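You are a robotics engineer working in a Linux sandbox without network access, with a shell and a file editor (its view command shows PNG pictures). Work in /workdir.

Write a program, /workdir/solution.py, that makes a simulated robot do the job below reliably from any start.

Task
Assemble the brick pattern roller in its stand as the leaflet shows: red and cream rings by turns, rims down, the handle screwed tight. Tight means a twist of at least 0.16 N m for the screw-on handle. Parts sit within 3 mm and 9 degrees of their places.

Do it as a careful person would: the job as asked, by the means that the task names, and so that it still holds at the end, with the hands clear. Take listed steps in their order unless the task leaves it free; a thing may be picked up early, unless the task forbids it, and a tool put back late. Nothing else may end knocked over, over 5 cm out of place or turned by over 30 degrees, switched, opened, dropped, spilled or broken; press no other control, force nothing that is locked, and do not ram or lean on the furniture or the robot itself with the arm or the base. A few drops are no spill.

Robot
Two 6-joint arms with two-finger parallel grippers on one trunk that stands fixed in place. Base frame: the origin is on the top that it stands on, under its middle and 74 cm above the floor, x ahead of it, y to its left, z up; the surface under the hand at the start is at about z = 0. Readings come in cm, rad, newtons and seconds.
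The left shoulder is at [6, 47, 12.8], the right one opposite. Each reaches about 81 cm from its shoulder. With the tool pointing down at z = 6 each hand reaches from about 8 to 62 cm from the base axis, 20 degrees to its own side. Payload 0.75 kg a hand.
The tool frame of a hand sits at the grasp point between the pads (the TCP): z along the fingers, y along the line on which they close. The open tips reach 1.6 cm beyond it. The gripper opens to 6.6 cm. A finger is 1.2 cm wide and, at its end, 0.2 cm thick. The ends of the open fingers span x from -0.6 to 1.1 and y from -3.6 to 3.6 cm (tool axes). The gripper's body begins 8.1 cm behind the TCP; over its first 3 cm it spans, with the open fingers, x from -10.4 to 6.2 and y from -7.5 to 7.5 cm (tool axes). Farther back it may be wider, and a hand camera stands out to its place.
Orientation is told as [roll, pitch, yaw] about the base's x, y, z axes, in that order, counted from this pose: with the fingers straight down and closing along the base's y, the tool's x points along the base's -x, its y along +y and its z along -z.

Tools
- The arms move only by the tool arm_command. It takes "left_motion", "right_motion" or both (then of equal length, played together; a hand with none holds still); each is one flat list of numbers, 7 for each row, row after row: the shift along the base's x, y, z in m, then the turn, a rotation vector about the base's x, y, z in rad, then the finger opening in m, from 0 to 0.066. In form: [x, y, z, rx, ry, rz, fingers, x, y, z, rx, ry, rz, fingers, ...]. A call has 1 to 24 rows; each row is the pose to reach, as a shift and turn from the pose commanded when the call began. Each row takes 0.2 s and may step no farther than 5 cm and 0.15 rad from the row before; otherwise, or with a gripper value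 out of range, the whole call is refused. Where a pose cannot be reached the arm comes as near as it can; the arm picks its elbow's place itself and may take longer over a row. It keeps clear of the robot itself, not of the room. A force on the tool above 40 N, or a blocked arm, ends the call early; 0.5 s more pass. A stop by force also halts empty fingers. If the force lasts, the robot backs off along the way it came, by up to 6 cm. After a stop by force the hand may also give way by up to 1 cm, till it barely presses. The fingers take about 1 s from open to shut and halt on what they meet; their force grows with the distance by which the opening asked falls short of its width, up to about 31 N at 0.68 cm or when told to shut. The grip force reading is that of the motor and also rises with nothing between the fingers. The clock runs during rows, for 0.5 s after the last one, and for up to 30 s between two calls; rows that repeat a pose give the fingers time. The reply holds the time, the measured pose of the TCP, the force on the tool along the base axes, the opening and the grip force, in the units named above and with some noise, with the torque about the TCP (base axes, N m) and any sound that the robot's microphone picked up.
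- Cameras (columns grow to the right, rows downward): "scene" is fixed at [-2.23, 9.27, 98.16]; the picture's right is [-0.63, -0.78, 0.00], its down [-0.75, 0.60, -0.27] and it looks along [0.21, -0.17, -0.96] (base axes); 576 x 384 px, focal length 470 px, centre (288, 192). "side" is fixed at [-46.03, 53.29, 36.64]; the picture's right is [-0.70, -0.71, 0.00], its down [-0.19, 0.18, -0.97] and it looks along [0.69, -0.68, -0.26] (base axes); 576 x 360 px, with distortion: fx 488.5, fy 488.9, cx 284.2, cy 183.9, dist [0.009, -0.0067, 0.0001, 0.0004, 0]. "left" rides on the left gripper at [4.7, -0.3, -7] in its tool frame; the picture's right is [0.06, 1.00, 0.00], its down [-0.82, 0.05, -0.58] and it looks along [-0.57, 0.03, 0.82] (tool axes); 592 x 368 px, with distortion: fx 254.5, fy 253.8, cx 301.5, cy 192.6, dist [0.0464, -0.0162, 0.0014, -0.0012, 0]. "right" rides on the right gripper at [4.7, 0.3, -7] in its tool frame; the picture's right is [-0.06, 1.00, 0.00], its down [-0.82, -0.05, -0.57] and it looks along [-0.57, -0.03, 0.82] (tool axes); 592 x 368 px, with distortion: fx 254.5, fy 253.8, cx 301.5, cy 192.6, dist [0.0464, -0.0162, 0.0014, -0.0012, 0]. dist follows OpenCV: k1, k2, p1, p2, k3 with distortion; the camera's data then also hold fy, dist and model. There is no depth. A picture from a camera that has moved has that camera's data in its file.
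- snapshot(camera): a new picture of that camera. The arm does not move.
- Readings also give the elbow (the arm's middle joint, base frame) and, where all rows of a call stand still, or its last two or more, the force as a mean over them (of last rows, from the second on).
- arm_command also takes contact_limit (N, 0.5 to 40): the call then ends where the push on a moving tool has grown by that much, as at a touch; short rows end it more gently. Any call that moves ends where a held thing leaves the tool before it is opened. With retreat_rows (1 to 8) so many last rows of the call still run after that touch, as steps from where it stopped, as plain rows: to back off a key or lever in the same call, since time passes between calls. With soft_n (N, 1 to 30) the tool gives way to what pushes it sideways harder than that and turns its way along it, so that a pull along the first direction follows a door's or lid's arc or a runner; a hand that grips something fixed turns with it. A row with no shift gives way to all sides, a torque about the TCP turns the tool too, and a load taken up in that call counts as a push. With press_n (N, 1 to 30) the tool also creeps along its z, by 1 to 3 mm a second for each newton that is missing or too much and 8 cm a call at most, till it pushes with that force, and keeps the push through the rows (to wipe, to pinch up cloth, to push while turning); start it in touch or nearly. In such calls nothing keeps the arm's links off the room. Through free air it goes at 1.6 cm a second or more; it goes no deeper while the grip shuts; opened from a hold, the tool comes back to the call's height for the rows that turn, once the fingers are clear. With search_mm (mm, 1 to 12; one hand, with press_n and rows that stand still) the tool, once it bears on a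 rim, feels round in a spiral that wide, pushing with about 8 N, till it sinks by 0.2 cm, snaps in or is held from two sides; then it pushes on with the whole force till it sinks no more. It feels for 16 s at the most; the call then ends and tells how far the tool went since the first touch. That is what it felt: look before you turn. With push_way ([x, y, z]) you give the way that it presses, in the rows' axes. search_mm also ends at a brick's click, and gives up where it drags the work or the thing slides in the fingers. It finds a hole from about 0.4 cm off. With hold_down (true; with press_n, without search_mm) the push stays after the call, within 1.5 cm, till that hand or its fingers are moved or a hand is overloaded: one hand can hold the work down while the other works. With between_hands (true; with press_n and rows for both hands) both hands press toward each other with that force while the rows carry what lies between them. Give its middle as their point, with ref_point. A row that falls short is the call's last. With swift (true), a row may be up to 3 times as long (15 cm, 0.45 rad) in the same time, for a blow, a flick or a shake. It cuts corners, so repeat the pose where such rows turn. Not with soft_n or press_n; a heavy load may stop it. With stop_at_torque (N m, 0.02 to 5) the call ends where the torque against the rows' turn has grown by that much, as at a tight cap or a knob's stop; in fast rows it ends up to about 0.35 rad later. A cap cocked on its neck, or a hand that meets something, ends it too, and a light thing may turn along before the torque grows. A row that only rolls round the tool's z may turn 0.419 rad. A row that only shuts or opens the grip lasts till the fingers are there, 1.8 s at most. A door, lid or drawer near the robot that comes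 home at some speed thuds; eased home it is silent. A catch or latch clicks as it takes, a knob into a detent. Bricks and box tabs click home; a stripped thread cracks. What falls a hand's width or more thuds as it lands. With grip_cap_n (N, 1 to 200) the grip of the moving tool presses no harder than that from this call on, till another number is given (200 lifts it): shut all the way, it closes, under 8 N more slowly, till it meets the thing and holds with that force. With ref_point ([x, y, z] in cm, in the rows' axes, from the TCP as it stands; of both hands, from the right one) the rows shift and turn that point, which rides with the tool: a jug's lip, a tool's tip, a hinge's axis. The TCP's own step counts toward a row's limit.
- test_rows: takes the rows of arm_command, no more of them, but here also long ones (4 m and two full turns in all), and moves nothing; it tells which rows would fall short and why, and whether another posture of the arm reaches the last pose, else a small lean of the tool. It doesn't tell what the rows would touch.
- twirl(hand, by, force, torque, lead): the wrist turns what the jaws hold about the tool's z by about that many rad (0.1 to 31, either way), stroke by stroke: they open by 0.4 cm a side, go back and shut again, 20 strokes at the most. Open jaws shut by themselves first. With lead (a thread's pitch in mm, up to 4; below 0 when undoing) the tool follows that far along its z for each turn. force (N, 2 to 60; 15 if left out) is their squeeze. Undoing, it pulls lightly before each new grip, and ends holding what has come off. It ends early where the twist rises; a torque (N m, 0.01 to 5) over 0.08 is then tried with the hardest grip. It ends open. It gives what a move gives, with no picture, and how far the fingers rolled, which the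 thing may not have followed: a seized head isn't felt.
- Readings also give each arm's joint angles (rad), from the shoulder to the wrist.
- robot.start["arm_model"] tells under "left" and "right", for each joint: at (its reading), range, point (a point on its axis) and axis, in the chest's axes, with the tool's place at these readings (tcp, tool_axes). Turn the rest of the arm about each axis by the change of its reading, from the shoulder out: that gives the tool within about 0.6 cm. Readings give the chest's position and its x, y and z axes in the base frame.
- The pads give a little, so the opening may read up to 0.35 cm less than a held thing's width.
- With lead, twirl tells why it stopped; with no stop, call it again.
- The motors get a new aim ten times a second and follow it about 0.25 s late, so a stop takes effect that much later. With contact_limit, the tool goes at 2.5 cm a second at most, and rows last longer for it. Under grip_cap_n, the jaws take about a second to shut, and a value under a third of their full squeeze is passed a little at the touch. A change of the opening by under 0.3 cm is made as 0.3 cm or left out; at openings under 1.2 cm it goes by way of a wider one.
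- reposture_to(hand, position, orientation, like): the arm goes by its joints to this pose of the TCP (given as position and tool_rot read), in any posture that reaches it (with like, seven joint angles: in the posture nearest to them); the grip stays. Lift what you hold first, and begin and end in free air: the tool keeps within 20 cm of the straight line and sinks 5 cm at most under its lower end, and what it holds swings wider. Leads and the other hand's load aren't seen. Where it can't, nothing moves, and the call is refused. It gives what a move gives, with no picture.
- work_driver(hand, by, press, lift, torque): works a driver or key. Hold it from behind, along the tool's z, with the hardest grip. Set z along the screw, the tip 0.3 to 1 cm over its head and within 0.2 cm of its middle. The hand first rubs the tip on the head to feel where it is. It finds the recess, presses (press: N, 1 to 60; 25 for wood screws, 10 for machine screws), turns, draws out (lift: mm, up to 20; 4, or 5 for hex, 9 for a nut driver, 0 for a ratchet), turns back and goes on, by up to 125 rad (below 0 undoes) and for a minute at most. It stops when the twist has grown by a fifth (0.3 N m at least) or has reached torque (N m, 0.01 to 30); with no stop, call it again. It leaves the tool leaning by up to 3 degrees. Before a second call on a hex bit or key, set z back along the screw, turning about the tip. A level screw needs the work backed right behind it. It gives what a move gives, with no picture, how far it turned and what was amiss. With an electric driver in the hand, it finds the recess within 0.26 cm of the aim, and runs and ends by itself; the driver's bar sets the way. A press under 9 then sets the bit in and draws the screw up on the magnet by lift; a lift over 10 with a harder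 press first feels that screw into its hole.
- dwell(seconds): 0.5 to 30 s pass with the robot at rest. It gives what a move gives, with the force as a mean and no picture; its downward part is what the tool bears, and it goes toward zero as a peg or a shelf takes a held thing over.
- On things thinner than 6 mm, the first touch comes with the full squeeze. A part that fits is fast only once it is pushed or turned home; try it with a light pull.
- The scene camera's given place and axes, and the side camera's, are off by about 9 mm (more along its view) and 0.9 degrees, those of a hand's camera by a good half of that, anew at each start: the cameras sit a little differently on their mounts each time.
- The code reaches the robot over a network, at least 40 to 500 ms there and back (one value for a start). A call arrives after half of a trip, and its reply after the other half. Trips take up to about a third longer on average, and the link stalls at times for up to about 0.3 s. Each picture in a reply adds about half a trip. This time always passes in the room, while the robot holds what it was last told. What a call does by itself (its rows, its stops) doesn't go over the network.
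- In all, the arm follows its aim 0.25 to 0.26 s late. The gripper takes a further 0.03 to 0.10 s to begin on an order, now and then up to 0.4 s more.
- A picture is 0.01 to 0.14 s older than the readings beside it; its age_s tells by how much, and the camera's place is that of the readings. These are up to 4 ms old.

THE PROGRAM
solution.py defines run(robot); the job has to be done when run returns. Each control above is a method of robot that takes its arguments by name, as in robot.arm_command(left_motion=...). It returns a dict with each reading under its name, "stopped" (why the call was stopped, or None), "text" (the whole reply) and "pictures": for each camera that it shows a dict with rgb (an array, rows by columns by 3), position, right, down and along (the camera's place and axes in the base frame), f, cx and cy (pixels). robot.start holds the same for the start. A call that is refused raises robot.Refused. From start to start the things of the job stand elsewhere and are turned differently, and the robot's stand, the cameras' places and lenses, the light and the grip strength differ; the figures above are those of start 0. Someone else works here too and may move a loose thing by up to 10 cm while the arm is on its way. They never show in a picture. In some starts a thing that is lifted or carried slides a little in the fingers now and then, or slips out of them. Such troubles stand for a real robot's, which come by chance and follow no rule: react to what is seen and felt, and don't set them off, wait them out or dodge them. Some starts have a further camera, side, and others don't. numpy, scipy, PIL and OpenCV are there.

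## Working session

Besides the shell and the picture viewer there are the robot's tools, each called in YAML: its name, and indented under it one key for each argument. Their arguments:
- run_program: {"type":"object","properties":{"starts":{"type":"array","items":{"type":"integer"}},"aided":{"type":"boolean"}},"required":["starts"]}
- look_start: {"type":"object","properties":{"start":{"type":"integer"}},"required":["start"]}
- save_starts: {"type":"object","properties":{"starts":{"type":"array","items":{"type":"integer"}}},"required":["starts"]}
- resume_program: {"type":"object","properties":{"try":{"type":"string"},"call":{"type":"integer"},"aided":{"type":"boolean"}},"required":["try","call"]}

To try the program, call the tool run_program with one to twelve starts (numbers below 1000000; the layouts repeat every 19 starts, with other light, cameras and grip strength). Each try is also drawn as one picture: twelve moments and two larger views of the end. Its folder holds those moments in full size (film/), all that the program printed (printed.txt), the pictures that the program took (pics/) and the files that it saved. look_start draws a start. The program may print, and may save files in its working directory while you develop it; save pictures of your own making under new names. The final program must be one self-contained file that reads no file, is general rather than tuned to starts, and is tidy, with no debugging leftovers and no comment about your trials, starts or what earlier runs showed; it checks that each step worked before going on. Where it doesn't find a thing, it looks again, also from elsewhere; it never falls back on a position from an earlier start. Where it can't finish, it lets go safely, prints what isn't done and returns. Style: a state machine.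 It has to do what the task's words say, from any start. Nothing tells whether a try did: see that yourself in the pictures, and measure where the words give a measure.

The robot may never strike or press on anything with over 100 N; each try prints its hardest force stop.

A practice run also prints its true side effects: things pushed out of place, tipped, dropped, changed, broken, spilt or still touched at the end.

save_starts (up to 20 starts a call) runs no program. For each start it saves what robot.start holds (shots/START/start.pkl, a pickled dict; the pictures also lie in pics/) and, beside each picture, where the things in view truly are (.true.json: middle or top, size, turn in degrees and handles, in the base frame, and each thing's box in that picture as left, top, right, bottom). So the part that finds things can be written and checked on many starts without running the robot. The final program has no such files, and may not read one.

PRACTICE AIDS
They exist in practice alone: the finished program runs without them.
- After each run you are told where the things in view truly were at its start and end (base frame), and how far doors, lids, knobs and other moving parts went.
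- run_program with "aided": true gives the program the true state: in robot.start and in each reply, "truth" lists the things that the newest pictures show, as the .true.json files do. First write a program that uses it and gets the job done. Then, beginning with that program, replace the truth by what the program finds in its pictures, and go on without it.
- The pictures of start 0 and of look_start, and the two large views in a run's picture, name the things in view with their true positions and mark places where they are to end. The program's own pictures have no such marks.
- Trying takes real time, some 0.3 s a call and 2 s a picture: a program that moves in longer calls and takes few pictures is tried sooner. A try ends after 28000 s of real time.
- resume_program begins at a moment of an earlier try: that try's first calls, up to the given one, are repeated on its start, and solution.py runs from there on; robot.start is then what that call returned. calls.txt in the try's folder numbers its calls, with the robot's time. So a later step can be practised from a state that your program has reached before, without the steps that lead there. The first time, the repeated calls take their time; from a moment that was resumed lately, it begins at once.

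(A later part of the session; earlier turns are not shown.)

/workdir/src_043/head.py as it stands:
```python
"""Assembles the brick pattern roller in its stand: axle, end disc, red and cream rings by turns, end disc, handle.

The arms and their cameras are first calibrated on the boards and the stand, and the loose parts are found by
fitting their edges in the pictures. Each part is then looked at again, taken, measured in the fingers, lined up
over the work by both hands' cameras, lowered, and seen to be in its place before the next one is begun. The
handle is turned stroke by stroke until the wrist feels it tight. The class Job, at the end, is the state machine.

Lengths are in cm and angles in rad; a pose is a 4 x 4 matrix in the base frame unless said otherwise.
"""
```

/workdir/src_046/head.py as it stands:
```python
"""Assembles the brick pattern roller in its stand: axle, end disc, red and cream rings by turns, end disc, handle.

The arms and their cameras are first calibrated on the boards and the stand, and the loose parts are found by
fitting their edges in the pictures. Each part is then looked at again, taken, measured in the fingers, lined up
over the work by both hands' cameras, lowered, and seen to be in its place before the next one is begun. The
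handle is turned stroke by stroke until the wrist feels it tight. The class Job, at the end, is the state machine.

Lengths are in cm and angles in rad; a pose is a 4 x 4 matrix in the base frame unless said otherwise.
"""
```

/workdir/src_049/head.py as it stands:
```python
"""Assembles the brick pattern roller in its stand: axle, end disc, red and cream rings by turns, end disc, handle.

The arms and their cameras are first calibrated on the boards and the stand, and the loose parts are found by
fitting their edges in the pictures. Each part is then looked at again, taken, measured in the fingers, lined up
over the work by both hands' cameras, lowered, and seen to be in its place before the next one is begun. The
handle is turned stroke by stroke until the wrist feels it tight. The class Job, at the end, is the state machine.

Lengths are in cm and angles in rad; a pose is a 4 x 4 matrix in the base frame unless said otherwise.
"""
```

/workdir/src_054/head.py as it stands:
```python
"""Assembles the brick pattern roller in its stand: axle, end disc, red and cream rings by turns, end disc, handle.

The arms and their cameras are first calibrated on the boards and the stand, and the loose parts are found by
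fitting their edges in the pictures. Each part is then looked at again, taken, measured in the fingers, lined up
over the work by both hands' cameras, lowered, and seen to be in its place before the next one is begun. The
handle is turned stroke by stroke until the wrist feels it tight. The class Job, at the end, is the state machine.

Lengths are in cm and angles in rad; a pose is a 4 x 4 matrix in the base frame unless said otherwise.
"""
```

run_program:
  starts: [6000,6001,6002,6003,6004,6005,6006,6007,6008,6009]

```text
start 6000: the program ran to its end; ended at 2157 s after 1139 calls; force stops 1, the hardest at 44 N; side effects: none; picture: runs/055_start6000/film.png
truly, at the start (base frame, cm): roller stand middle [15.6, -0.6, 2.5], turned -92.0 degrees; roller axle middle [38.4, -19.6, 5.8], turned -87.0 degrees; end disc middle [10.8, -14.8, 1.3], turned -88.0 degrees; red pattern ring middle [9.4, 24.2, 1.4], turned 136.0 degrees; cream pattern ring middle [22.4, 17.9, 1.4], turned -15.0 degrees; red pattern ring middle [11.0, 17.0, 1.4], turned -90.0 degrees; cream pattern ring middle [24.7, 28.8, 1.4], turned -70.0 degrees; red pattern ring middle [17.8, 27.6, 1.4], turned 100.0 degrees; cream pattern ring middle [30.8, 21.3, 1.4], turned 103.0 degrees; end disc middle [24.8, -14.3, 1.3], turned -88.0 degrees; screw-on handle middle [11.1, -23.8, 3.6], turned -88.0 degrees; roller leaflet middle [47.4, 0.3, 13.3], turned -89.0 degrees; axle parts board middle [18.9, -19.0, 1.9], turned -88.0 degrees; ring parts board middle [19.5, 21.5, 0.4], turned -90.0 degrees; grey trial tile middle [51.0, -36.5, 0.4], turned -99.0 degrees
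truly, at the end (base frame, cm): roller stand middle [15.7, -0.7, 2.5], turned -92.0 degrees; roller axle middle [15.6, -0.7, 9.1], turned 179.0 degrees; end disc middle [15.7, -0.7, 7.6], turned -91.0 degrees; red pattern ring middle [15.7, -0.7, 10.8], turned -180.0 degrees; cream pattern ring middle [30.2, 5.5, 0.6], turned 119.0 degrees; red pattern ring middle [15.7, -0.7, 8.6], turned -91.0 degrees; cream pattern ring middle [15.7, -0.7, 11.9], turned 0.0 degrees; red pattern ring middle [15.7, -0.7, 13.0], turned 89.0 degrees; cream pattern ring middle [15.7, -0.7, 9.7], turned 89.0 degrees; end disc middle [23.4, -14.9, 1.3], turned -66.0 degrees; screw-on handle middle [11.1, -23.8, 3.6], turned -88.0 degrees; ring parts board middle [19.5, 21.6, 0.4], turned -90.0 degrees; axle parts board middle [18.9, -19.0, 1.9], turned -88.0 degrees; sealed plaster tub middle [48.5, 61.5, 6.4], turned -75.0 degrees; grey trial tile middle [51.0, -36.5, 0.4], turned -99.0 degrees; red trial tile middle [51.0, -53.5, 0.4], turned -84.0 degrees
Setback: the axle slipped out of the fingers.
Setback: the axle is not to be seen on the work.
Setback: the red ring slipped out of the fingers.
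Setback: the red ring is not to be seen on the work.
Setback: the red ring did not go on.
Setback: the cream ring slipped out of the fingers.
Setback: the cream ring is not to be seen on the work.
Setback: the fingers missed the cream ring.
Setback: the cream ring is not as it was seen.
Setback: the fingers did not get round the cream ring.
Setback: no cream ring is within sight and reach.
Setback: no cream ring is within sight and reach.
Setback: the fingers did not get round the cream ring.
Setback: no cream ring is within sight and reach.
Setback: the fingers did not get round the cream ring.
Setback: no cream ring is within sight and reach.
Setback: no cream ring is within sight and reach.
Setback: no cream ring is within sight and reach.
Setback: no cream ring is within sight and reach.
Setback: no cream ring is within sight and reach.
Setback: the cream ring lay rim up.
Setback: the cream ring slipped out of the fingers.
Setback: the cream ring is not to be seen on the work.
Setback: the cream ring lay rim up.
Stopped: the cream ring lay rim up. Still to be put on: cream ring, end disc, handle. The handle is not screwed home.

start 6001: the program ran to its end; ended at 2740 s after 1240 calls; force stops 0; side effects: none; picture: runs/055_start6001/film.png
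truly, at the start (base frame, cm): roller stand middle [15.6, 2.0, 2.5], turned -83.0 degrees; roller axle middle [32.9, -38.9, 1.3], turned 2.0 degrees; end disc middle [11.5, -14.0, 1.3], turned -90.0 degrees; red pattern ring middle [11.0, 26.0, 1.4], turned -90.0 degrees; cream pattern ring middle [21.2, 16.9, 1.4], turned 8.0 degrees; red pattern ring middle [9.4, 19.1, 1.4], turned -141.0 degrees; cream pattern ring middle [29.6, 26.5, 1.4], turned 24.0 degrees; red pattern ring middle [18.8, 28.5, 1.4], turned 17.0 degrees; cream pattern ring middle [31.4, 18.5, 1.4], turned 166.0 degrees; end disc middle [25.5, -14.0, 1.3], turned -90.0 degrees; screw-on handle middle [11.5, -23.0, 3.6], turned -90.0 degrees; ring parts board middle [19.5, 21.5, 0.4], turned -90.0 degrees; roller leaflet middle [46.5, 6.8, 13.3], turned -93.0 degrees; axle parts board middle [19.5, -18.5, 1.9], turned -90.0 degrees; sealed plaster tub middle [48.5, 61.5, 6.4], turned -75.0 degrees
truly, at the end (base frame, cm): roller stand middle [15.6, 2.0, 2.5], turned -83.0 degrees; roller axle middle [48.5, -20.5, 1.4], turned -89.0 degrees; end disc middle [11.5, -14.0, 1.3], turned -90.0 degrees; red pattern ring middle [11.0, 26.0, 1.4], turned -90.0 degrees; cream pattern ring middle [21.2, 16.9, 1.4], turned 8.0 degrees; red pattern ring middle [9.4, 19.1, 1.4], turned -141.0 degrees; cream pattern ring middle [29.6, 26.5, 1.4], turned 24.0 degrees; red pattern ring middle [18.8, 28.5, 1.4], turned 17.0 degrees; cream pattern ring middle [31.4, 18.5, 1.4], turned 166.0 degrees; end disc middle [25.5, -14.0, 1.3], turned -90.0 degrees; screw-on handle middle [11.5, -23.0, 3.6], turned -90.0 degrees; ring parts board middle [19.5, 21.5, 0.4], turned -90.0 degrees; axle parts board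 middle [19.5, -18.5, 1.9], turned -90.0 degrees; sealed plaster tub middle [48.5, 61.5, 6.4], turned -75.0 degrees; grey trial tile middle [51.0, -36.5, 0.4], turned -99.0 degrees; red trial tile middle [51.0, -53.5, 0.4], turned -84.0 degrees
Setback: the axle slipped out of the fingers.
Setback: the axle is not to be seen on the work.
Setback: no axle is within sight and reach.
Setback: no axle is within sight and reach.
Setback: no axle is within sight and reach.
Setback: no axle is within sight and reach.
Setback: no axle is within sight and reach.
Setback: no axle is within sight and reach.
Setback: no axle is within sight and reach.
Setback: no axle is within sight and reach.
Setback: no axle is within sight and reach.
Setback: no axle is within sight and reach.
Setback: no axle is within sight and reach.
Setback: the way to the stand is blocked.
Setback: the way to the stand is blocked.
Setback: the way to the stand is blocked.
Setback: the way to the stand is blocked.
Stopped: the way to the stand is blocked. Still to be put on: axle, end disc, red ring, cream ring, red ring, cream ring, red ring, cream ring, end disc, handle. The handle is not screwed home.

start 6002: the program ran to its end; ended at 2722 s after 1554 calls; force stops 0; side effects: none; picture: runs/055_start6002/film.png
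truly, at the start (base frame, cm): roller stand middle [17.4, -4.2, 2.5], turned -95.0 degrees; roller axle middle [38.6, -19.4, 6.1], turned -2.0 degrees; end disc middle [11.5, -19.0, 1.3], turned -90.0 degrees; red pattern ring middle [5.8, 22.2, 1.2], turned 100.0 degrees; cream pattern ring middle [20.9, 16.0, 1.4], turned 114.0 degrees; red pattern ring middle [10.8, 13.9, 1.4], turned 39.0 degrees; cream pattern ring middle [27.6, 25.4, 1.4], turned 99.0 degrees; red pattern ring middle [20.2, 27.1, 1.1], turned 60.0 degrees; cream pattern ring middle [28.0, 12.0, 1.4], turned -90.0 degrees; end disc middle [25.5, -19.0, 1.3], turned -90.0 degrees; screw-on handle middle [11.5, -28.0, 3.6], turned -90.0 degrees; roller leaflet middle [47.6, -9.3, 13.3], turned -91.0 degrees; axle parts board middle [19.5, -23.5, 1.9], turned -90.0 degrees; ring parts board middle [19.5, 16.5, 0.4], turned -90.0 degrees; grey trial tile middle [51.0, -41.5, 0.4], turned -99.0 degrees
truly, at the end (base frame, cm): roller stand middle [17.4, -4.2, 2.5], turned -95.0 degrees; roller axle middle [17.4, -4.2, 9.1], turned 175.0 degrees; end disc middle [17.4, -4.2, 15.1], turned -95.0 degrees; red pattern ring middle [17.4, -4.2, 13.0], turned 174.0 degrees; cream pattern ring middle [17.4, -4.2, 14.1], turned 84.0 degrees; red pattern ring middle [17.4, -4.2, 10.8], turned -5.0 degrees; cream pattern ring middle [17.4, -4.2, 11.9], turned 175.0 degrees; red pattern ring middle [17.4, -4.2, 8.6], turned 175.0 degrees; cream pattern ring middle [17.4, -4.2, 9.7], turned -5.0 degrees; end disc middle [17.4, -4.2, 7.6], turned 175.0 degrees; screw-on handle middle [16.4, -8.6, 4.2], turned -28.0 degrees; axle parts board middle [19.5, -23.5, 1.9], turned -90.0 degrees; sealed plaster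 tub middle [48.5, 56.5, 6.4], turned -75.0 degrees; ring parts board middle [19.5, 16.5, 0.4], turned -90.0 degrees; grey trial tile middle [51.0, -41.5, 0.4], turned -99.0 degrees; red trial tile middle [51.0, -58.5, 0.4], turned -84.0 degrees
Setback: the axle slipped out of the fingers.
Setback: the axle is not to be seen on the work.
Setback: the axle did not go on.
Setback: the axle did not go on.
Setback: the red ring slipped out of the fingers.
Setback: the red ring is not to be seen on the work.
Setback: the red ring slipped out of the fingers.
Setback: the red ring is not to be seen on the work.
Setback: the red ring lay rim up.
Setback: the cream ring slipped out of the fingers.
Setback: the cream ring is not to be seen on the work.
Setback: the handle slipped out of the fingers.
Setback: the handle is not to be seen on the work.
Setback: no handle is within sight and reach.
Setback: no handle is within sight and reach.
Setback: no handle is within sight and reach.
Setback: no handle is within sight and reach.
Setback: no handle is within sight and reach.
Setback: no handle is within sight and reach.
Setback: no handle is within sight and reach.
Setback: no handle is within sight and reach.
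Setback: no handle is within sight and reach.
Setback: no handle is within sight and reach.
Setback: no handle is within sight and reach.
Setback: no handle is within sight and reach.
Setback: no handle is within sight and reach.
Setback: no handle is within sight and reach.
Setback: no handle is within sight and reach.
Stopped: no handle is within sight and reach. Still to be put on: handle. The handle is not screwed home.

start 6003: the program ran to its end; ended at 2123 s after 1197 calls; force stops 1, the hardest at 40 N; side effects: none; picture: runs/055_start6003/film.png
truly, at the start (base frame, cm): roller stand middle [16.7, 2.2, 2.5], turned -89.0 degrees; roller axle middle [25.5, -22.5, 8.3], turned -90.0 degrees; end disc middle [33.3, -13.3, 1.1], turned 0.0 degrees; red pattern ring middle [7.4, 25.9, 1.4], turned -180.0 degrees; cream pattern ring middle [23.0, 20.3, 1.4], turned -40.0 degrees; red pattern ring middle [11.0, 17.0, 1.4], turned -90.0 degrees; cream pattern ring middle [27.0, 31.3, 1.3], turned 71.0 degrees; red pattern ring middle [19.3, 28.8, 1.4], turned 72.0 degrees; cream pattern ring middle [32.4, 16.9, 1.4], turned 176.0 degrees; end disc middle [25.5, -14.0, 1.3], turned -90.0 degrees; screw-on handle middle [11.5, -23.0, 3.6], turned -90.0 degrees; roller leaflet middle [47.9, 0.0, 13.3], turned -88.0 degrees; axle parts board middle [19.5, -18.5, 1.9], turned -90.0 degrees; ring parts board middle [19.5, 21.5, 0.4], turned -90.0 degrees; sealed plaster tub middle [48.5, 61.5, 6.4], turned -75.0 degrees
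truly, at the end (base frame, cm): roller stand middle [16.7, 2.2, 2.5], turned -89.0 degrees; roller axle middle [16.7, 2.2, 9.1], turned 179.0 degrees; end disc middle [16.8, 2.2, 7.7], turned 180.0 degrees; red pattern ring middle [16.7, 2.2, 13.0], turned 178.0 degrees; cream pattern ring middle [16.7, 2.2, 14.1], turned -2.0 degrees; red pattern ring middle [16.7, 2.2, 8.6], turned 90.0 degrees; cream pattern ring middle [16.7, 2.2, 9.7], turned 179.0 degrees; red pattern ring middle [16.8, 2.2, 10.8], turned 89.0 degrees; cream pattern ring middle [16.7, 2.2, 11.9], turned -91.0 degrees; end disc middle [16.7, 2.2, 15.1], turned 177.0 degrees; screw-on handle middle [16.7, 2.2, 18.3], turned -31.0 degrees; ring parts board middle [19.5, 21.5, 0.4], turned -90.0 degrees; axle parts board middle [19.5, -18.5, 1.9], turned -90.0 degrees; sealed plaster tub middle [48.5, 61.5, 6.4], turned -75.0 degrees; grey trial tile middle [51.0, -36.5, 0.4], turned -99.0 degrees; red trial tile middle [51.0, -53.5, 0.4], turned -84.0 degrees
Setback: the axle slipped out of the fingers.
Setback: the axle is not to be seen on the work.
Setback: the fingers did not get round the axle.
Setback: the axle is not as it was seen.
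Setback: the axle lay awkwardly.
Setback: the red ring slipped out of the fingers.
Setback: the red ring is not to be seen on the work.
Setback: the red ring lay rim up.
Setback: the cream ring slipped out of the fingers.
Setback: the cream ring is not to be seen on the work.
Setback: the cream ring lay rim up.
Setback: the cream ring is not as it was seen.
Setback: the end disc slipped out of the fingers.
Setback: the end disc is not to be seen on the work.
Setback: the handle slipped out of the fingers.
Setback: the handle is not to be seen on the work.
The roller is assembled, and its handle is tightened to 0.31 N m.

start 6004: the program ran to its end; ended at 2192 s after 1085 calls; force stops 0; side effects: none; picture: runs/055_start6004/film.png
truly, at the start (base frame, cm): roller stand middle [17.3, -2.1, 2.5], turned -89.0 degrees; roller axle middle [25.5, -27.5, 8.3], turned -90.0 degrees; end disc middle [11.5, -19.0, 1.3], turned -90.0 degrees; red pattern ring middle [11.0, 21.0, 1.4], turned -90.0 degrees; cream pattern ring middle [17.7, 12.0, 1.4], turned 1.0 degrees; red pattern ring middle [8.7, 13.3, 1.4], turned 76.0 degrees; cream pattern ring middle [28.0, 21.0, 1.4], turned -90.0 degrees; red pattern ring middle [20.9, 24.8, 1.4], turned -85.0 degrees; cream pattern ring middle [26.3, 12.9, 1.4], turned -59.0 degrees; end disc middle [25.5, -19.0, 1.3], turned -90.0 degrees; screw-on handle middle [11.5, -28.0, 3.6], turned -90.0 degrees; roller leaflet middle [46.6, -9.7, 13.3], turned -89.0 degrees; ring parts board middle [19.5, 16.5, 0.4], turned -90.0 degrees; axle parts board middle [19.5, -23.5, 1.9], turned -90.0 degrees; grey trial tile middle [51.0, -41.5, 0.4], turned -99.0 degrees
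truly, at the end (base frame, cm): roller stand middle [17.3, -2.1, 2.5], turned -89.0 degrees; roller axle middle [17.3, -2.1, 9.1], turned -91.0 degrees; end disc middle [17.3, -2.1, 7.7], turned -91.0 degrees; red pattern ring middle [17.3, -2.1, 8.6], turned -1.0 degrees; cream pattern ring middle [17.3, -2.1, 9.7], turned -1.0 degrees; red pattern ring middle [17.3, -2.1, 13.0], turned 87.0 degrees; cream pattern ring middle [17.3, -2.1, 14.1], turned -93.0 degrees; red pattern ring middle [17.3, -2.2, 10.8], turned -92.0 degrees; cream pattern ring middle [17.3, -2.1, 11.9], turned -2.0 degrees; end disc middle [17.3, -2.1, 15.1], turned -94.0 degrees; screw-on handle middle [17.3, -2.1, 18.3], turned 19.0 degrees; axle parts board middle [19.4, -23.6, 1.9], turned -90.0 degrees; sealed plaster tub middle [48.5, 56.5, 6.4], turned -75.0 degrees; grey trial tile middle [51.0, -41.5, 0.4], turned -99.0 degrees; ring parts board middle [19.5, 16.5, 0.4], turned -90.0 degrees; red trial tile middle [51.0, -58.5, 0.4], turned -84.0 degrees
Setback: the axle slipped out of the fingers.
Setback: the axle is not to be seen on the work.
Setback: the axle did not go on.
Setback: the axle did not go on.
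Setback: the red ring slipped out of the fingers.
Setback: the red ring is not to be seen on the work.
Setback: the red ring slipped out of the fingers.
Setback: the red ring is not to be seen on the work.
Setback: the end disc slipped out of the fingers.
Setback: the end disc is not to be seen on the work.
Setback: the handle slipped out of the fingers.
Setback: the handle is not to be seen on the work.
The roller is assembled, and its handle is tightened to 0.34 N m.

start 6005: the program ran to its end; ended at 2015 s after 1195 calls; force stops 0; side effects: none; picture: runs/055_start6005/film.png
truly, at the start (base frame, cm): roller stand middle [17.5, -2.0, 2.5], turned -97.0 degrees; roller axle middle [43.8, -21.1, 1.4], turned -73.0 degrees; end disc middle [11.5, -19.0, 1.3], turned -90.0 degrees; red pattern ring middle [11.2, 22.1, 1.4], turned -90.0 degrees; cream pattern ring middle [18.1, 14.4, 1.4], turned 76.0 degrees; red pattern ring middle [11.1, 13.1, 1.4], turned -90.0 degrees; cream pattern ring middle [31.2, 23.1, 1.4], turned -78.0 degrees; red pattern ring middle [19.7, 22.1, 1.4], turned -90.0 degrees; cream pattern ring middle [33.3, 11.1, 1.2], turned 60.0 degrees; end disc middle [25.5, -19.0, 1.3], turned -90.0 degrees; screw-on handle middle [11.5, -28.0, 3.6], turned -90.0 degrees; roller leaflet middle [48.6, 1.3, 13.3], turned -90.0 degrees; ring parts board middle [19.7, 17.6, 0.4], turned -90.0 degrees; axle parts board middle [19.5, -23.5, 1.9], turned -90.0 degrees; grey trial tile middle [51.0, -41.5, 0.4], turned -99.0 degrees
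truly, at the end (base frame, cm): roller stand middle [17.5, -2.0, 2.5], turned -97.0 degrees; roller axle middle [17.5, -2.0, 9.1], turned -9.0 degrees; end disc middle [17.5, -2.0, 7.6], turned -99.0 degrees; red pattern ring middle [17.5, -2.0, 13.0], turned -102.0 degrees; cream pattern ring middle [17.5, -2.0, 14.1], turned 78.0 degrees; red pattern ring middle [17.5, -2.0, 10.8], turned -101.0 degrees; cream pattern ring middle [17.5, -2.0, 11.9], turned -11.0 degrees; red pattern ring middle [17.5, -2.0, 8.6], turned -100.0 degrees; cream pattern ring middle [17.5, -2.0, 9.7], turned -100.0 degrees; end disc middle [17.5, -2.0, 15.1], turned -103.0 degrees; screw-on handle middle [17.5, -2.0, 18.3], turned 36.0 degrees; axle parts board middle [19.4, -23.6, 1.9], turned -90.0 degrees; sealed plaster tub middle [48.5, 56.5, 6.4], turned -75.0 degrees; ring parts board middle [19.6, 17.7, 0.4], turned -90.0 degrees; grey trial tile middle [51.0, -41.5, 0.4], turned -99.0 degrees; red trial tile middle [51.0, -58.5, 0.4], turned -84.0 degrees
Setback: the axle lay awkwardly.
Setback: the axle slipped out of the fingers.
Setback: the axle is not to be seen on the work.
Setback: the axle did not go on.
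Setback: the red ring slipped out of the fingers.
Setback: the red ring is not to be seen on the work.
Setback: the cream ring slipped out of the fingers.
Setback: the cream ring is not to be seen on the work.
Setback: the end disc slipped out of the fingers.
Setback: the end disc is not to be seen on the work.
Setback: the handle slipped out of the fingers.
Setback: the handle is not to be seen on the work.
Setback: the handle is not to be seen on the work.
Setback: the handle did not take the thread.
The roller is assembled, and its handle is tightened to 0.32 N m.

start 6006: the program ran to its end; ended at 1781 s after 1104 calls; force stops 0; side effects: none; picture: runs/055_start6006/film.png
truly, at the start (base frame, cm): roller stand middle [28.5, -9.1, 2.5], turned -82.0 degrees; roller axle middle [35.5, -32.5, 8.3], turned -90.0 degrees; end disc middle [21.5, -24.0, 1.3], turned -90.0 degrees; red pattern ring middle [16.6, 16.8, 1.4], turned 90.0 degrees; cream pattern ring middle [29.5, 7.0, 1.4], turned -90.0 degrees; red pattern ring middle [21.0, 7.0, 1.4], turned -90.0 degrees; cream pattern ring middle [38.0, 16.0, 1.4], turned -90.0 degrees; red pattern ring middle [29.2, 19.3, 1.4], turned 170.0 degrees; cream pattern ring middle [39.1, 8.5, 1.4], turned 108.0 degrees; end disc middle [35.5, -24.0, 1.3], turned -90.0 degrees; screw-on handle middle [21.5, -33.0, 3.6], turned -90.0 degrees; ring parts board middle [29.5, 11.5, 0.4], turned -90.0 degrees; axle parts board middle [29.5, -28.5, 1.9], turned -90.0 degrees; roller leaflet middle [57.1, -10.6, 13.3], turned -86.0 degrees; grey trial tile middle [61.0, -46.5, 0.4], turned -99.0 degrees
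truly, at the end (base frame, cm): roller stand middle [28.5, -9.1, 2.5], turned -82.0 degrees; roller axle middle [28.5, -9.1, 9.1], turned -174.0 degrees; end disc middle [28.5, -9.1, 15.1], turned -178.0 degrees; red pattern ring middle [28.5, -9.1, 10.8], turned -176.0 degrees; cream pattern ring middle [28.5, -9.1, 9.7], turned -86.0 degrees; red pattern ring middle [28.5, -9.1, 8.6], turned 5.0 degrees; cream pattern ring middle [28.5, -9.1, 14.1], turned 2.0 degrees; red pattern ring middle [28.5, -9.1, 13.0], turned -87.0 degrees; cream pattern ring middle [28.5, -9.1, 11.9], turned 93.0 degrees; end disc middle [28.5, -9.1, 7.6], turned 5.0 degrees; screw-on handle middle [28.5, -9.1, 18.3], turned 41.0 degrees; axle parts board middle [29.5, -28.5, 1.9], turned -90.0 degrees; sealed plaster tub middle [58.5, 51.5, 6.4], turned -75.0 degrees; ring parts board middle [29.4, 11.6, 0.4], turned -90.0 degrees
Setback: the axle slipped out of the fingers.
Setback: the axle is not to be seen on the work.
Setback: the red ring slipped out of the fingers.
Setback: the red ring is not to be seen on the work.
Setback: the cream ring slipped out of the fingers.
Setback: the cream ring is not to be seen on the work.
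Setback: the cream ring is not as it was seen.
Setback: the red ring slipped out of the fingers.
Setback: the red ring is not to be seen on the work.
Setback: the handle slipped out of the fingers.
Setback: the handle is not to be seen on the work.
The roller is assembled, and its handle is tightened to 0.31 N m.

start 6007: the program ran to its end; ended at 117 s after 63 calls; force stops 0; side effects: none; picture: runs/055_start6007/film.png
truly, at the start (base frame, cm): roller stand middle [14.4, 3.8, 2.5], turned -88.0 degrees; roller axle middle [20.5, -22.5, 8.3], turned -90.0 degrees; end disc middle [6.5, -14.0, 1.3], turned -90.0 degrees; red pattern ring middle [6.7, 24.1, 1.4], turned 31.0 degrees; cream pattern ring middle [14.5, 17.0, 1.4], turned -90.0 degrees; red pattern ring middle [6.0, 17.0, 1.4], turned -90.0 degrees; cream pattern ring middle [27.8, 31.9, 1.1], turned 89.0 degrees; red pattern ring middle [14.1, 30.9, 1.4], turned -69.0 degrees; cream pattern ring middle [22.8, 21.5, 1.4], turned -174.0 degrees; end disc middle [20.5, -14.0, 1.3], turned -90.0 degrees; screw-on handle middle [6.5, -23.0, 3.6], turned -90.0 degrees; roller leaflet middle [40.1, 2.4, 13.3], turned -89.0 degrees; axle parts board middle [14.5, -18.5, 1.9], turned -90.0 degrees; ring parts board middle [14.5, 21.5, 0.4], turned -90.0 degrees; sealed plaster tub middle [43.5, 61.5, 6.4], turned -75.0 degrees; grey trial tile middle [46.0, -36.5, 0.4], turned -99.0 degrees
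truly, at the end (base frame, cm): roller stand middle [14.4, 3.8, 2.5], turned -88.0 degrees; roller axle middle [28.7, 3.2, 1.3], turned 174.0 degrees; end disc middle [6.5, -14.0, 1.3], turned -90.0 degrees; red pattern ring middle [6.7, 24.1, 1.4], turned 31.0 degrees; cream pattern ring middle [14.5, 17.0, 1.4], turned -90.0 degrees; red pattern ring middle [6.0, 17.0, 1.4], turned -90.0 degrees; cream pattern ring middle [27.8, 31.9, 1.1], turned 89.0 degrees; red pattern ring middle [14.1, 30.9, 1.4], turned -69.0 degrees; cream pattern ring middle [22.8, 21.5, 1.4], turned -174.0 degrees; end disc middle [20.5, -14.0, 1.3], turned -90.0 degrees; screw-on handle middle [6.5, -23.0, 3.6], turned -90.0 degrees; roller leaflet middle [40.1, 2.4, 13.3], turned -89.0 degrees; ring parts board middle [14.5, 21.5, 0.4], turned -90.0 degrees; axle parts board middle [14.5, -18.5, 1.9], turned -90.0 degrees; sealed plaster tub middle [43.5, 61.5, 6.4], turned -75.0 degrees
Setback: the axle slipped out of the fingers.
CRASH un()
    ~~~~~~~~~~~~~~^^
  File "solution.py", line 1433, in run
    state = getattr(self, state)()
  File "solution.py", line 1871, in check
    offset = self.look_for_mounted(SEATED + THREAD * (part.kind is HANDLE and not self.tight))
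  File "solution.py", line 1861, in look_for_mounted
    for round_by in (self.watched_from, ROUND_BY - self.watched_from):
                                        ~~~~~~~~~^~~~~~~~~~~~~~~~~~~
TypeError: unsupported operand type(s) for -: 'float' and 'NoneType'

start 6008: the program ran to its end; ended at 4948 s after 2171 calls; force stops 0; side effects: none; picture: runs/055_start6008/film.png
truly, at the start (base frame, cm): roller stand middle [21.4, -8.2, 2.5], turned -79.0 degrees; roller axle middle [44.5, -22.2, 5.7], turned -175.0 degrees; end disc middle [38.6, -30.4, 1.0], turned -177.0 degrees; red pattern ring middle [13.9, 16.0, 1.4], turned 135.0 degrees; cream pattern ring middle [24.5, 7.0, 1.4], turned -90.0 degrees; red pattern ring middle [16.0, 7.0, 1.4], turned -90.0 degrees; cream pattern ring middle [38.1, 10.6, 1.2], turned -91.0 degrees; red pattern ring middle [24.4, 17.2, 1.4], turned -27.0 degrees; cream pattern ring middle [30.8, 8.6, 1.4], turned 82.0 degrees; end disc middle [30.5, -24.0, 1.3], turned -90.0 degrees; screw-on handle middle [16.5, -33.0, 3.6], turned -90.0 degrees; ring parts board middle [24.5, 11.5, 0.4], turned -90.0 degrees; roller leaflet middle [53.7, -5.8, 13.3], turned -89.0 degrees; axle parts board middle [24.5, -28.5, 1.9], turned -90.0 degrees; grey trial tile middle [56.0, -46.5, 0.4], turned -99.0 degrees
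truly, at the end (base frame, cm): roller stand middle [21.4, -8.2, 2.5], turned -79.0 degrees; roller axle middle [22.2, -7.4, 6.1], turned 101.0 degrees; end disc middle [38.6, -30.4, 1.0], turned -177.0 degrees; red pattern ring middle [13.9, 16.0, 1.4], turned 135.0 degrees; cream pattern ring middle [24.5, 7.0, 1.4], turned -90.0 degrees; red pattern ring middle [16.0, 7.0, 1.4], turned -90.0 degrees; cream pattern ring middle [38.1, 10.6, 1.2], turned -91.0 degrees; red pattern ring middle [24.4, 17.2, 1.4], turned -27.0 degrees; cream pattern ring middle [30.8, 8.6, 1.4], turned 82.0 degrees; end disc middle [30.5, -24.0, 1.3], turned -90.0 degrees; screw-on handle middle [16.5, -33.0, 3.6], turned -90.0 degrees; axle parts board middle [24.5, -28.5, 1.9], turned -90.0 degrees; sealed plaster tub middle [53.5, 51.5, 6.4], turned -75.0 degrees; ring parts board middle [24.5, 11.5, 0.4], turned -90.0 degrees; grey trial tile middle [56.0, -46.5, 0.4], turned -99.0 degrees
Setback: the axle slipped out of the fingers.
Setback: the axle is not to be seen on the work.
Setback: the axle is not to be seen on the work.
Setback: the axle is not to be seen on the work.
Setback: the axle is not to be seen on the work.
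Setback: the axle is not to be seen on the work.
Setback: the axle is not to be seen on the work.
Setback: the axle is not to be seen on the work.
Setback: the axle is not to be seen on the work.
Setback: the axle is not to be seen on the work.
Setback: the axle is not to be seen on the work.
Setback: the axle is not to be seen on the work.
Setback: the axle is not to be seen on the work.
Setback: the axle is not to be seen on the work.
Setback: the axle is not to be seen on the work.
Setback: the axle is not to be seen on the work.
Setback: the axle is not to be seen on the work.
Stopped: the axle is not to be seen on the work. Still to be put on: axle, end disc, red ring, cream ring, red ring, cream ring, red ring, cream ring, end disc, handle. The handle is not screwed home.

start 6009: the program ran to its end; ended at 1771 s after 964 calls; force stops 0; side effects: none; picture: runs/055_start6009/film.png
truly, at the start (base frame, cm): roller stand middle [22.1, -2.8, 2.5], turned -96.0 degrees; roller axle middle [43.6, -17.9, 5.8], turned 0.0 degrees; end disc middle [16.5, -19.0, 1.3], turned -90.0 degrees; red pattern ring middle [16.4, 19.3, 1.4], turned -109.0 degrees; cream pattern ring middle [24.5, 12.0, 1.4], turned -90.0 degrees; red pattern ring middle [16.0, 12.0, 1.4], turned -90.0 degrees; cream pattern ring middle [34.3, 22.8, 1.4], turned -139.0 degrees; red pattern ring middle [25.1, 26.2, 1.3], turned 141.0 degrees; cream pattern ring middle [33.0, 12.0, 1.4], turned -90.0 degrees; end disc middle [30.5, -19.0, 1.3], turned -90.0 degrees; screw-on handle middle [16.5, -28.0, 3.6], turned -90.0 degrees; ring parts board middle [24.5, 16.5, 0.4], turned -90.0 degrees; axle parts board middle [24.5, -23.5, 1.9], turned -90.0 degrees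; roller leaflet middle [53.5, -5.8, 13.3], turned -91.0 degrees; grey trial tile middle [56.0, -41.5, 0.4], turned -99.0 degrees
truly, at the end (base frame, cm): roller stand middle [22.1, -2.8, 2.5], turned -96.0 degrees; roller axle middle [22.1, -2.8, 9.1], turned 173.0 degrees; end disc middle [22.1, -2.8, 15.1], turned 168.0 degrees; red pattern ring middle [22.1, -2.8, 10.8], turned -100.0 degrees; cream pattern ring middle [22.1, -2.8, 11.9], turned -98.0 degrees; red pattern ring middle [22.1, -2.8, 8.6], turned -9.0 degrees; cream pattern ring middle [22.1, -2.8, 14.1], turned 169.0 degrees; red pattern ring middle [22.1, -2.8, 13.0], turned 170.0 degrees; cream pattern ring middle [22.1, -2.8, 9.7], turned -99.0 degrees; end disc middle [22.1, -2.8, 7.6], turned -98.0 degrees; screw-on handle middle [22.1, -2.8, 18.3], turned -32.0 degrees; axle parts board middle [24.1, -23.6, 1.9], turned -89.0 degrees; ring parts board middle [24.5, 16.4, 0.4], turned -90.0 degrees; sealed plaster tub middle [53.5, 56.5, 6.4], turned -75.0 degrees; grey trial tile middle [56.0, -41.5, 0.4], turned -99.0 degrees; red trial tile middle [56.0, -58.5, 0.4], turned -84.0 degrees
Setback: the axle slipped out of the fingers.
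Setback: the axle is not to be seen on the work.
Setback: the red ring slipped out of the fingers.
Setback: the red ring is not to be seen on the work.
Setback: the cream ring slipped out of the fingers.
Setback: the cream ring is stuck on its way.
Setback: the cream ring slipped out of the fingers.
Setback: the cream ring is not to be seen on the work.
Setback: the handle slipped out of the fingers.
Setback: the handle is not to be seen on the work.
The roller is assembled, and its handle is tightened to 0.32 N m.
```

```bash
cd /workdir; ls; ls src; wc -l src/*; cat build.py
```

```text
__pycache__
build.py
cal_an.py
cal_an2.py
cal_run.py
calib_dev.py
ck.py
col.py
dev.py
devtail.py
dims.py
e.py
ed.py
endshots.py
f.py
final_044.py
final_050.py
fing.py
fing2.py
g.py
g2.py
hdim.py
ih.py
kin.py
l.sh
lint.py
lo.py
m.py
mm.py
models_dev.py
mont.py
off.py
ov.py
patch_off.py
pics
probe_an.py
probe_an2.py
ringdim.py
runs
s.py
shots
solution.py
src
src_031
src_036
src_041
src_043
src_046
src_049
src_054
src_bak5
start0
stunt.py
stunt_handle_off.py
stunt_off.py
t1.py
t10.py
t11.py
t12.py
t13.py
t14.py
t15.py
t16.py
t17.py
t18.py
t19.py
t2.py
t20.py
t21.py
t22.py
t23.py
t24.py
t25.py
t26.py
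t27.py
t28.py
t29.py
t3.py
t4.py
t5.py
t6.py
t7.py
t8.py
t9.py
t_fing.py
t_scene.py
t_scene2.py
v
__pycache__
arm.py
geom.py
head.py
job.py
kinds.py
kinematics.py
planner.py
shapes.py
survey.py
vision.py
world.py
      0 src/__pycache__
    228 src/arm.py
    124 src/geom.py
      9 src/head.py
    634 src/job.py
     59 src/kinds.py
     57 src/kinematics.py
    123 src/planner.py
    119 src/shapes.py
    275 src/survey.py
    211 src/vision.py
    167 src/world.py
   2006 total
import sys,re
mods=['geom','shapes','vision','kinds','kinematics','arm','world','survey','planner','job']
final='final' in sys.argv
parts=[open('/workdir/src/head.py').read().strip()]
for m in mods:
    lines=[l for l in open(f'/workdir/src/{m}.py').read().split('\n') if not re.match(r'from (%s) import'%'|'.join(mods),l)]
    if final: lines=[l for l in lines if not l.rstrip().endswith('# DEV')]
    parts.append('\n'.join(lines).strip())
s=parts[0]+'\n'+'\n\n\n'.join(parts[1:])+'\n'
s=re.sub(r'\n{4,}','\n\n\n',s)
if not final: s+=open('/workdir/devtail.py').read()
open('/workdir/solution.py','w').write(s)
compile(s,'solution.py','exec'); print(s.count('\n'),'lines')
```

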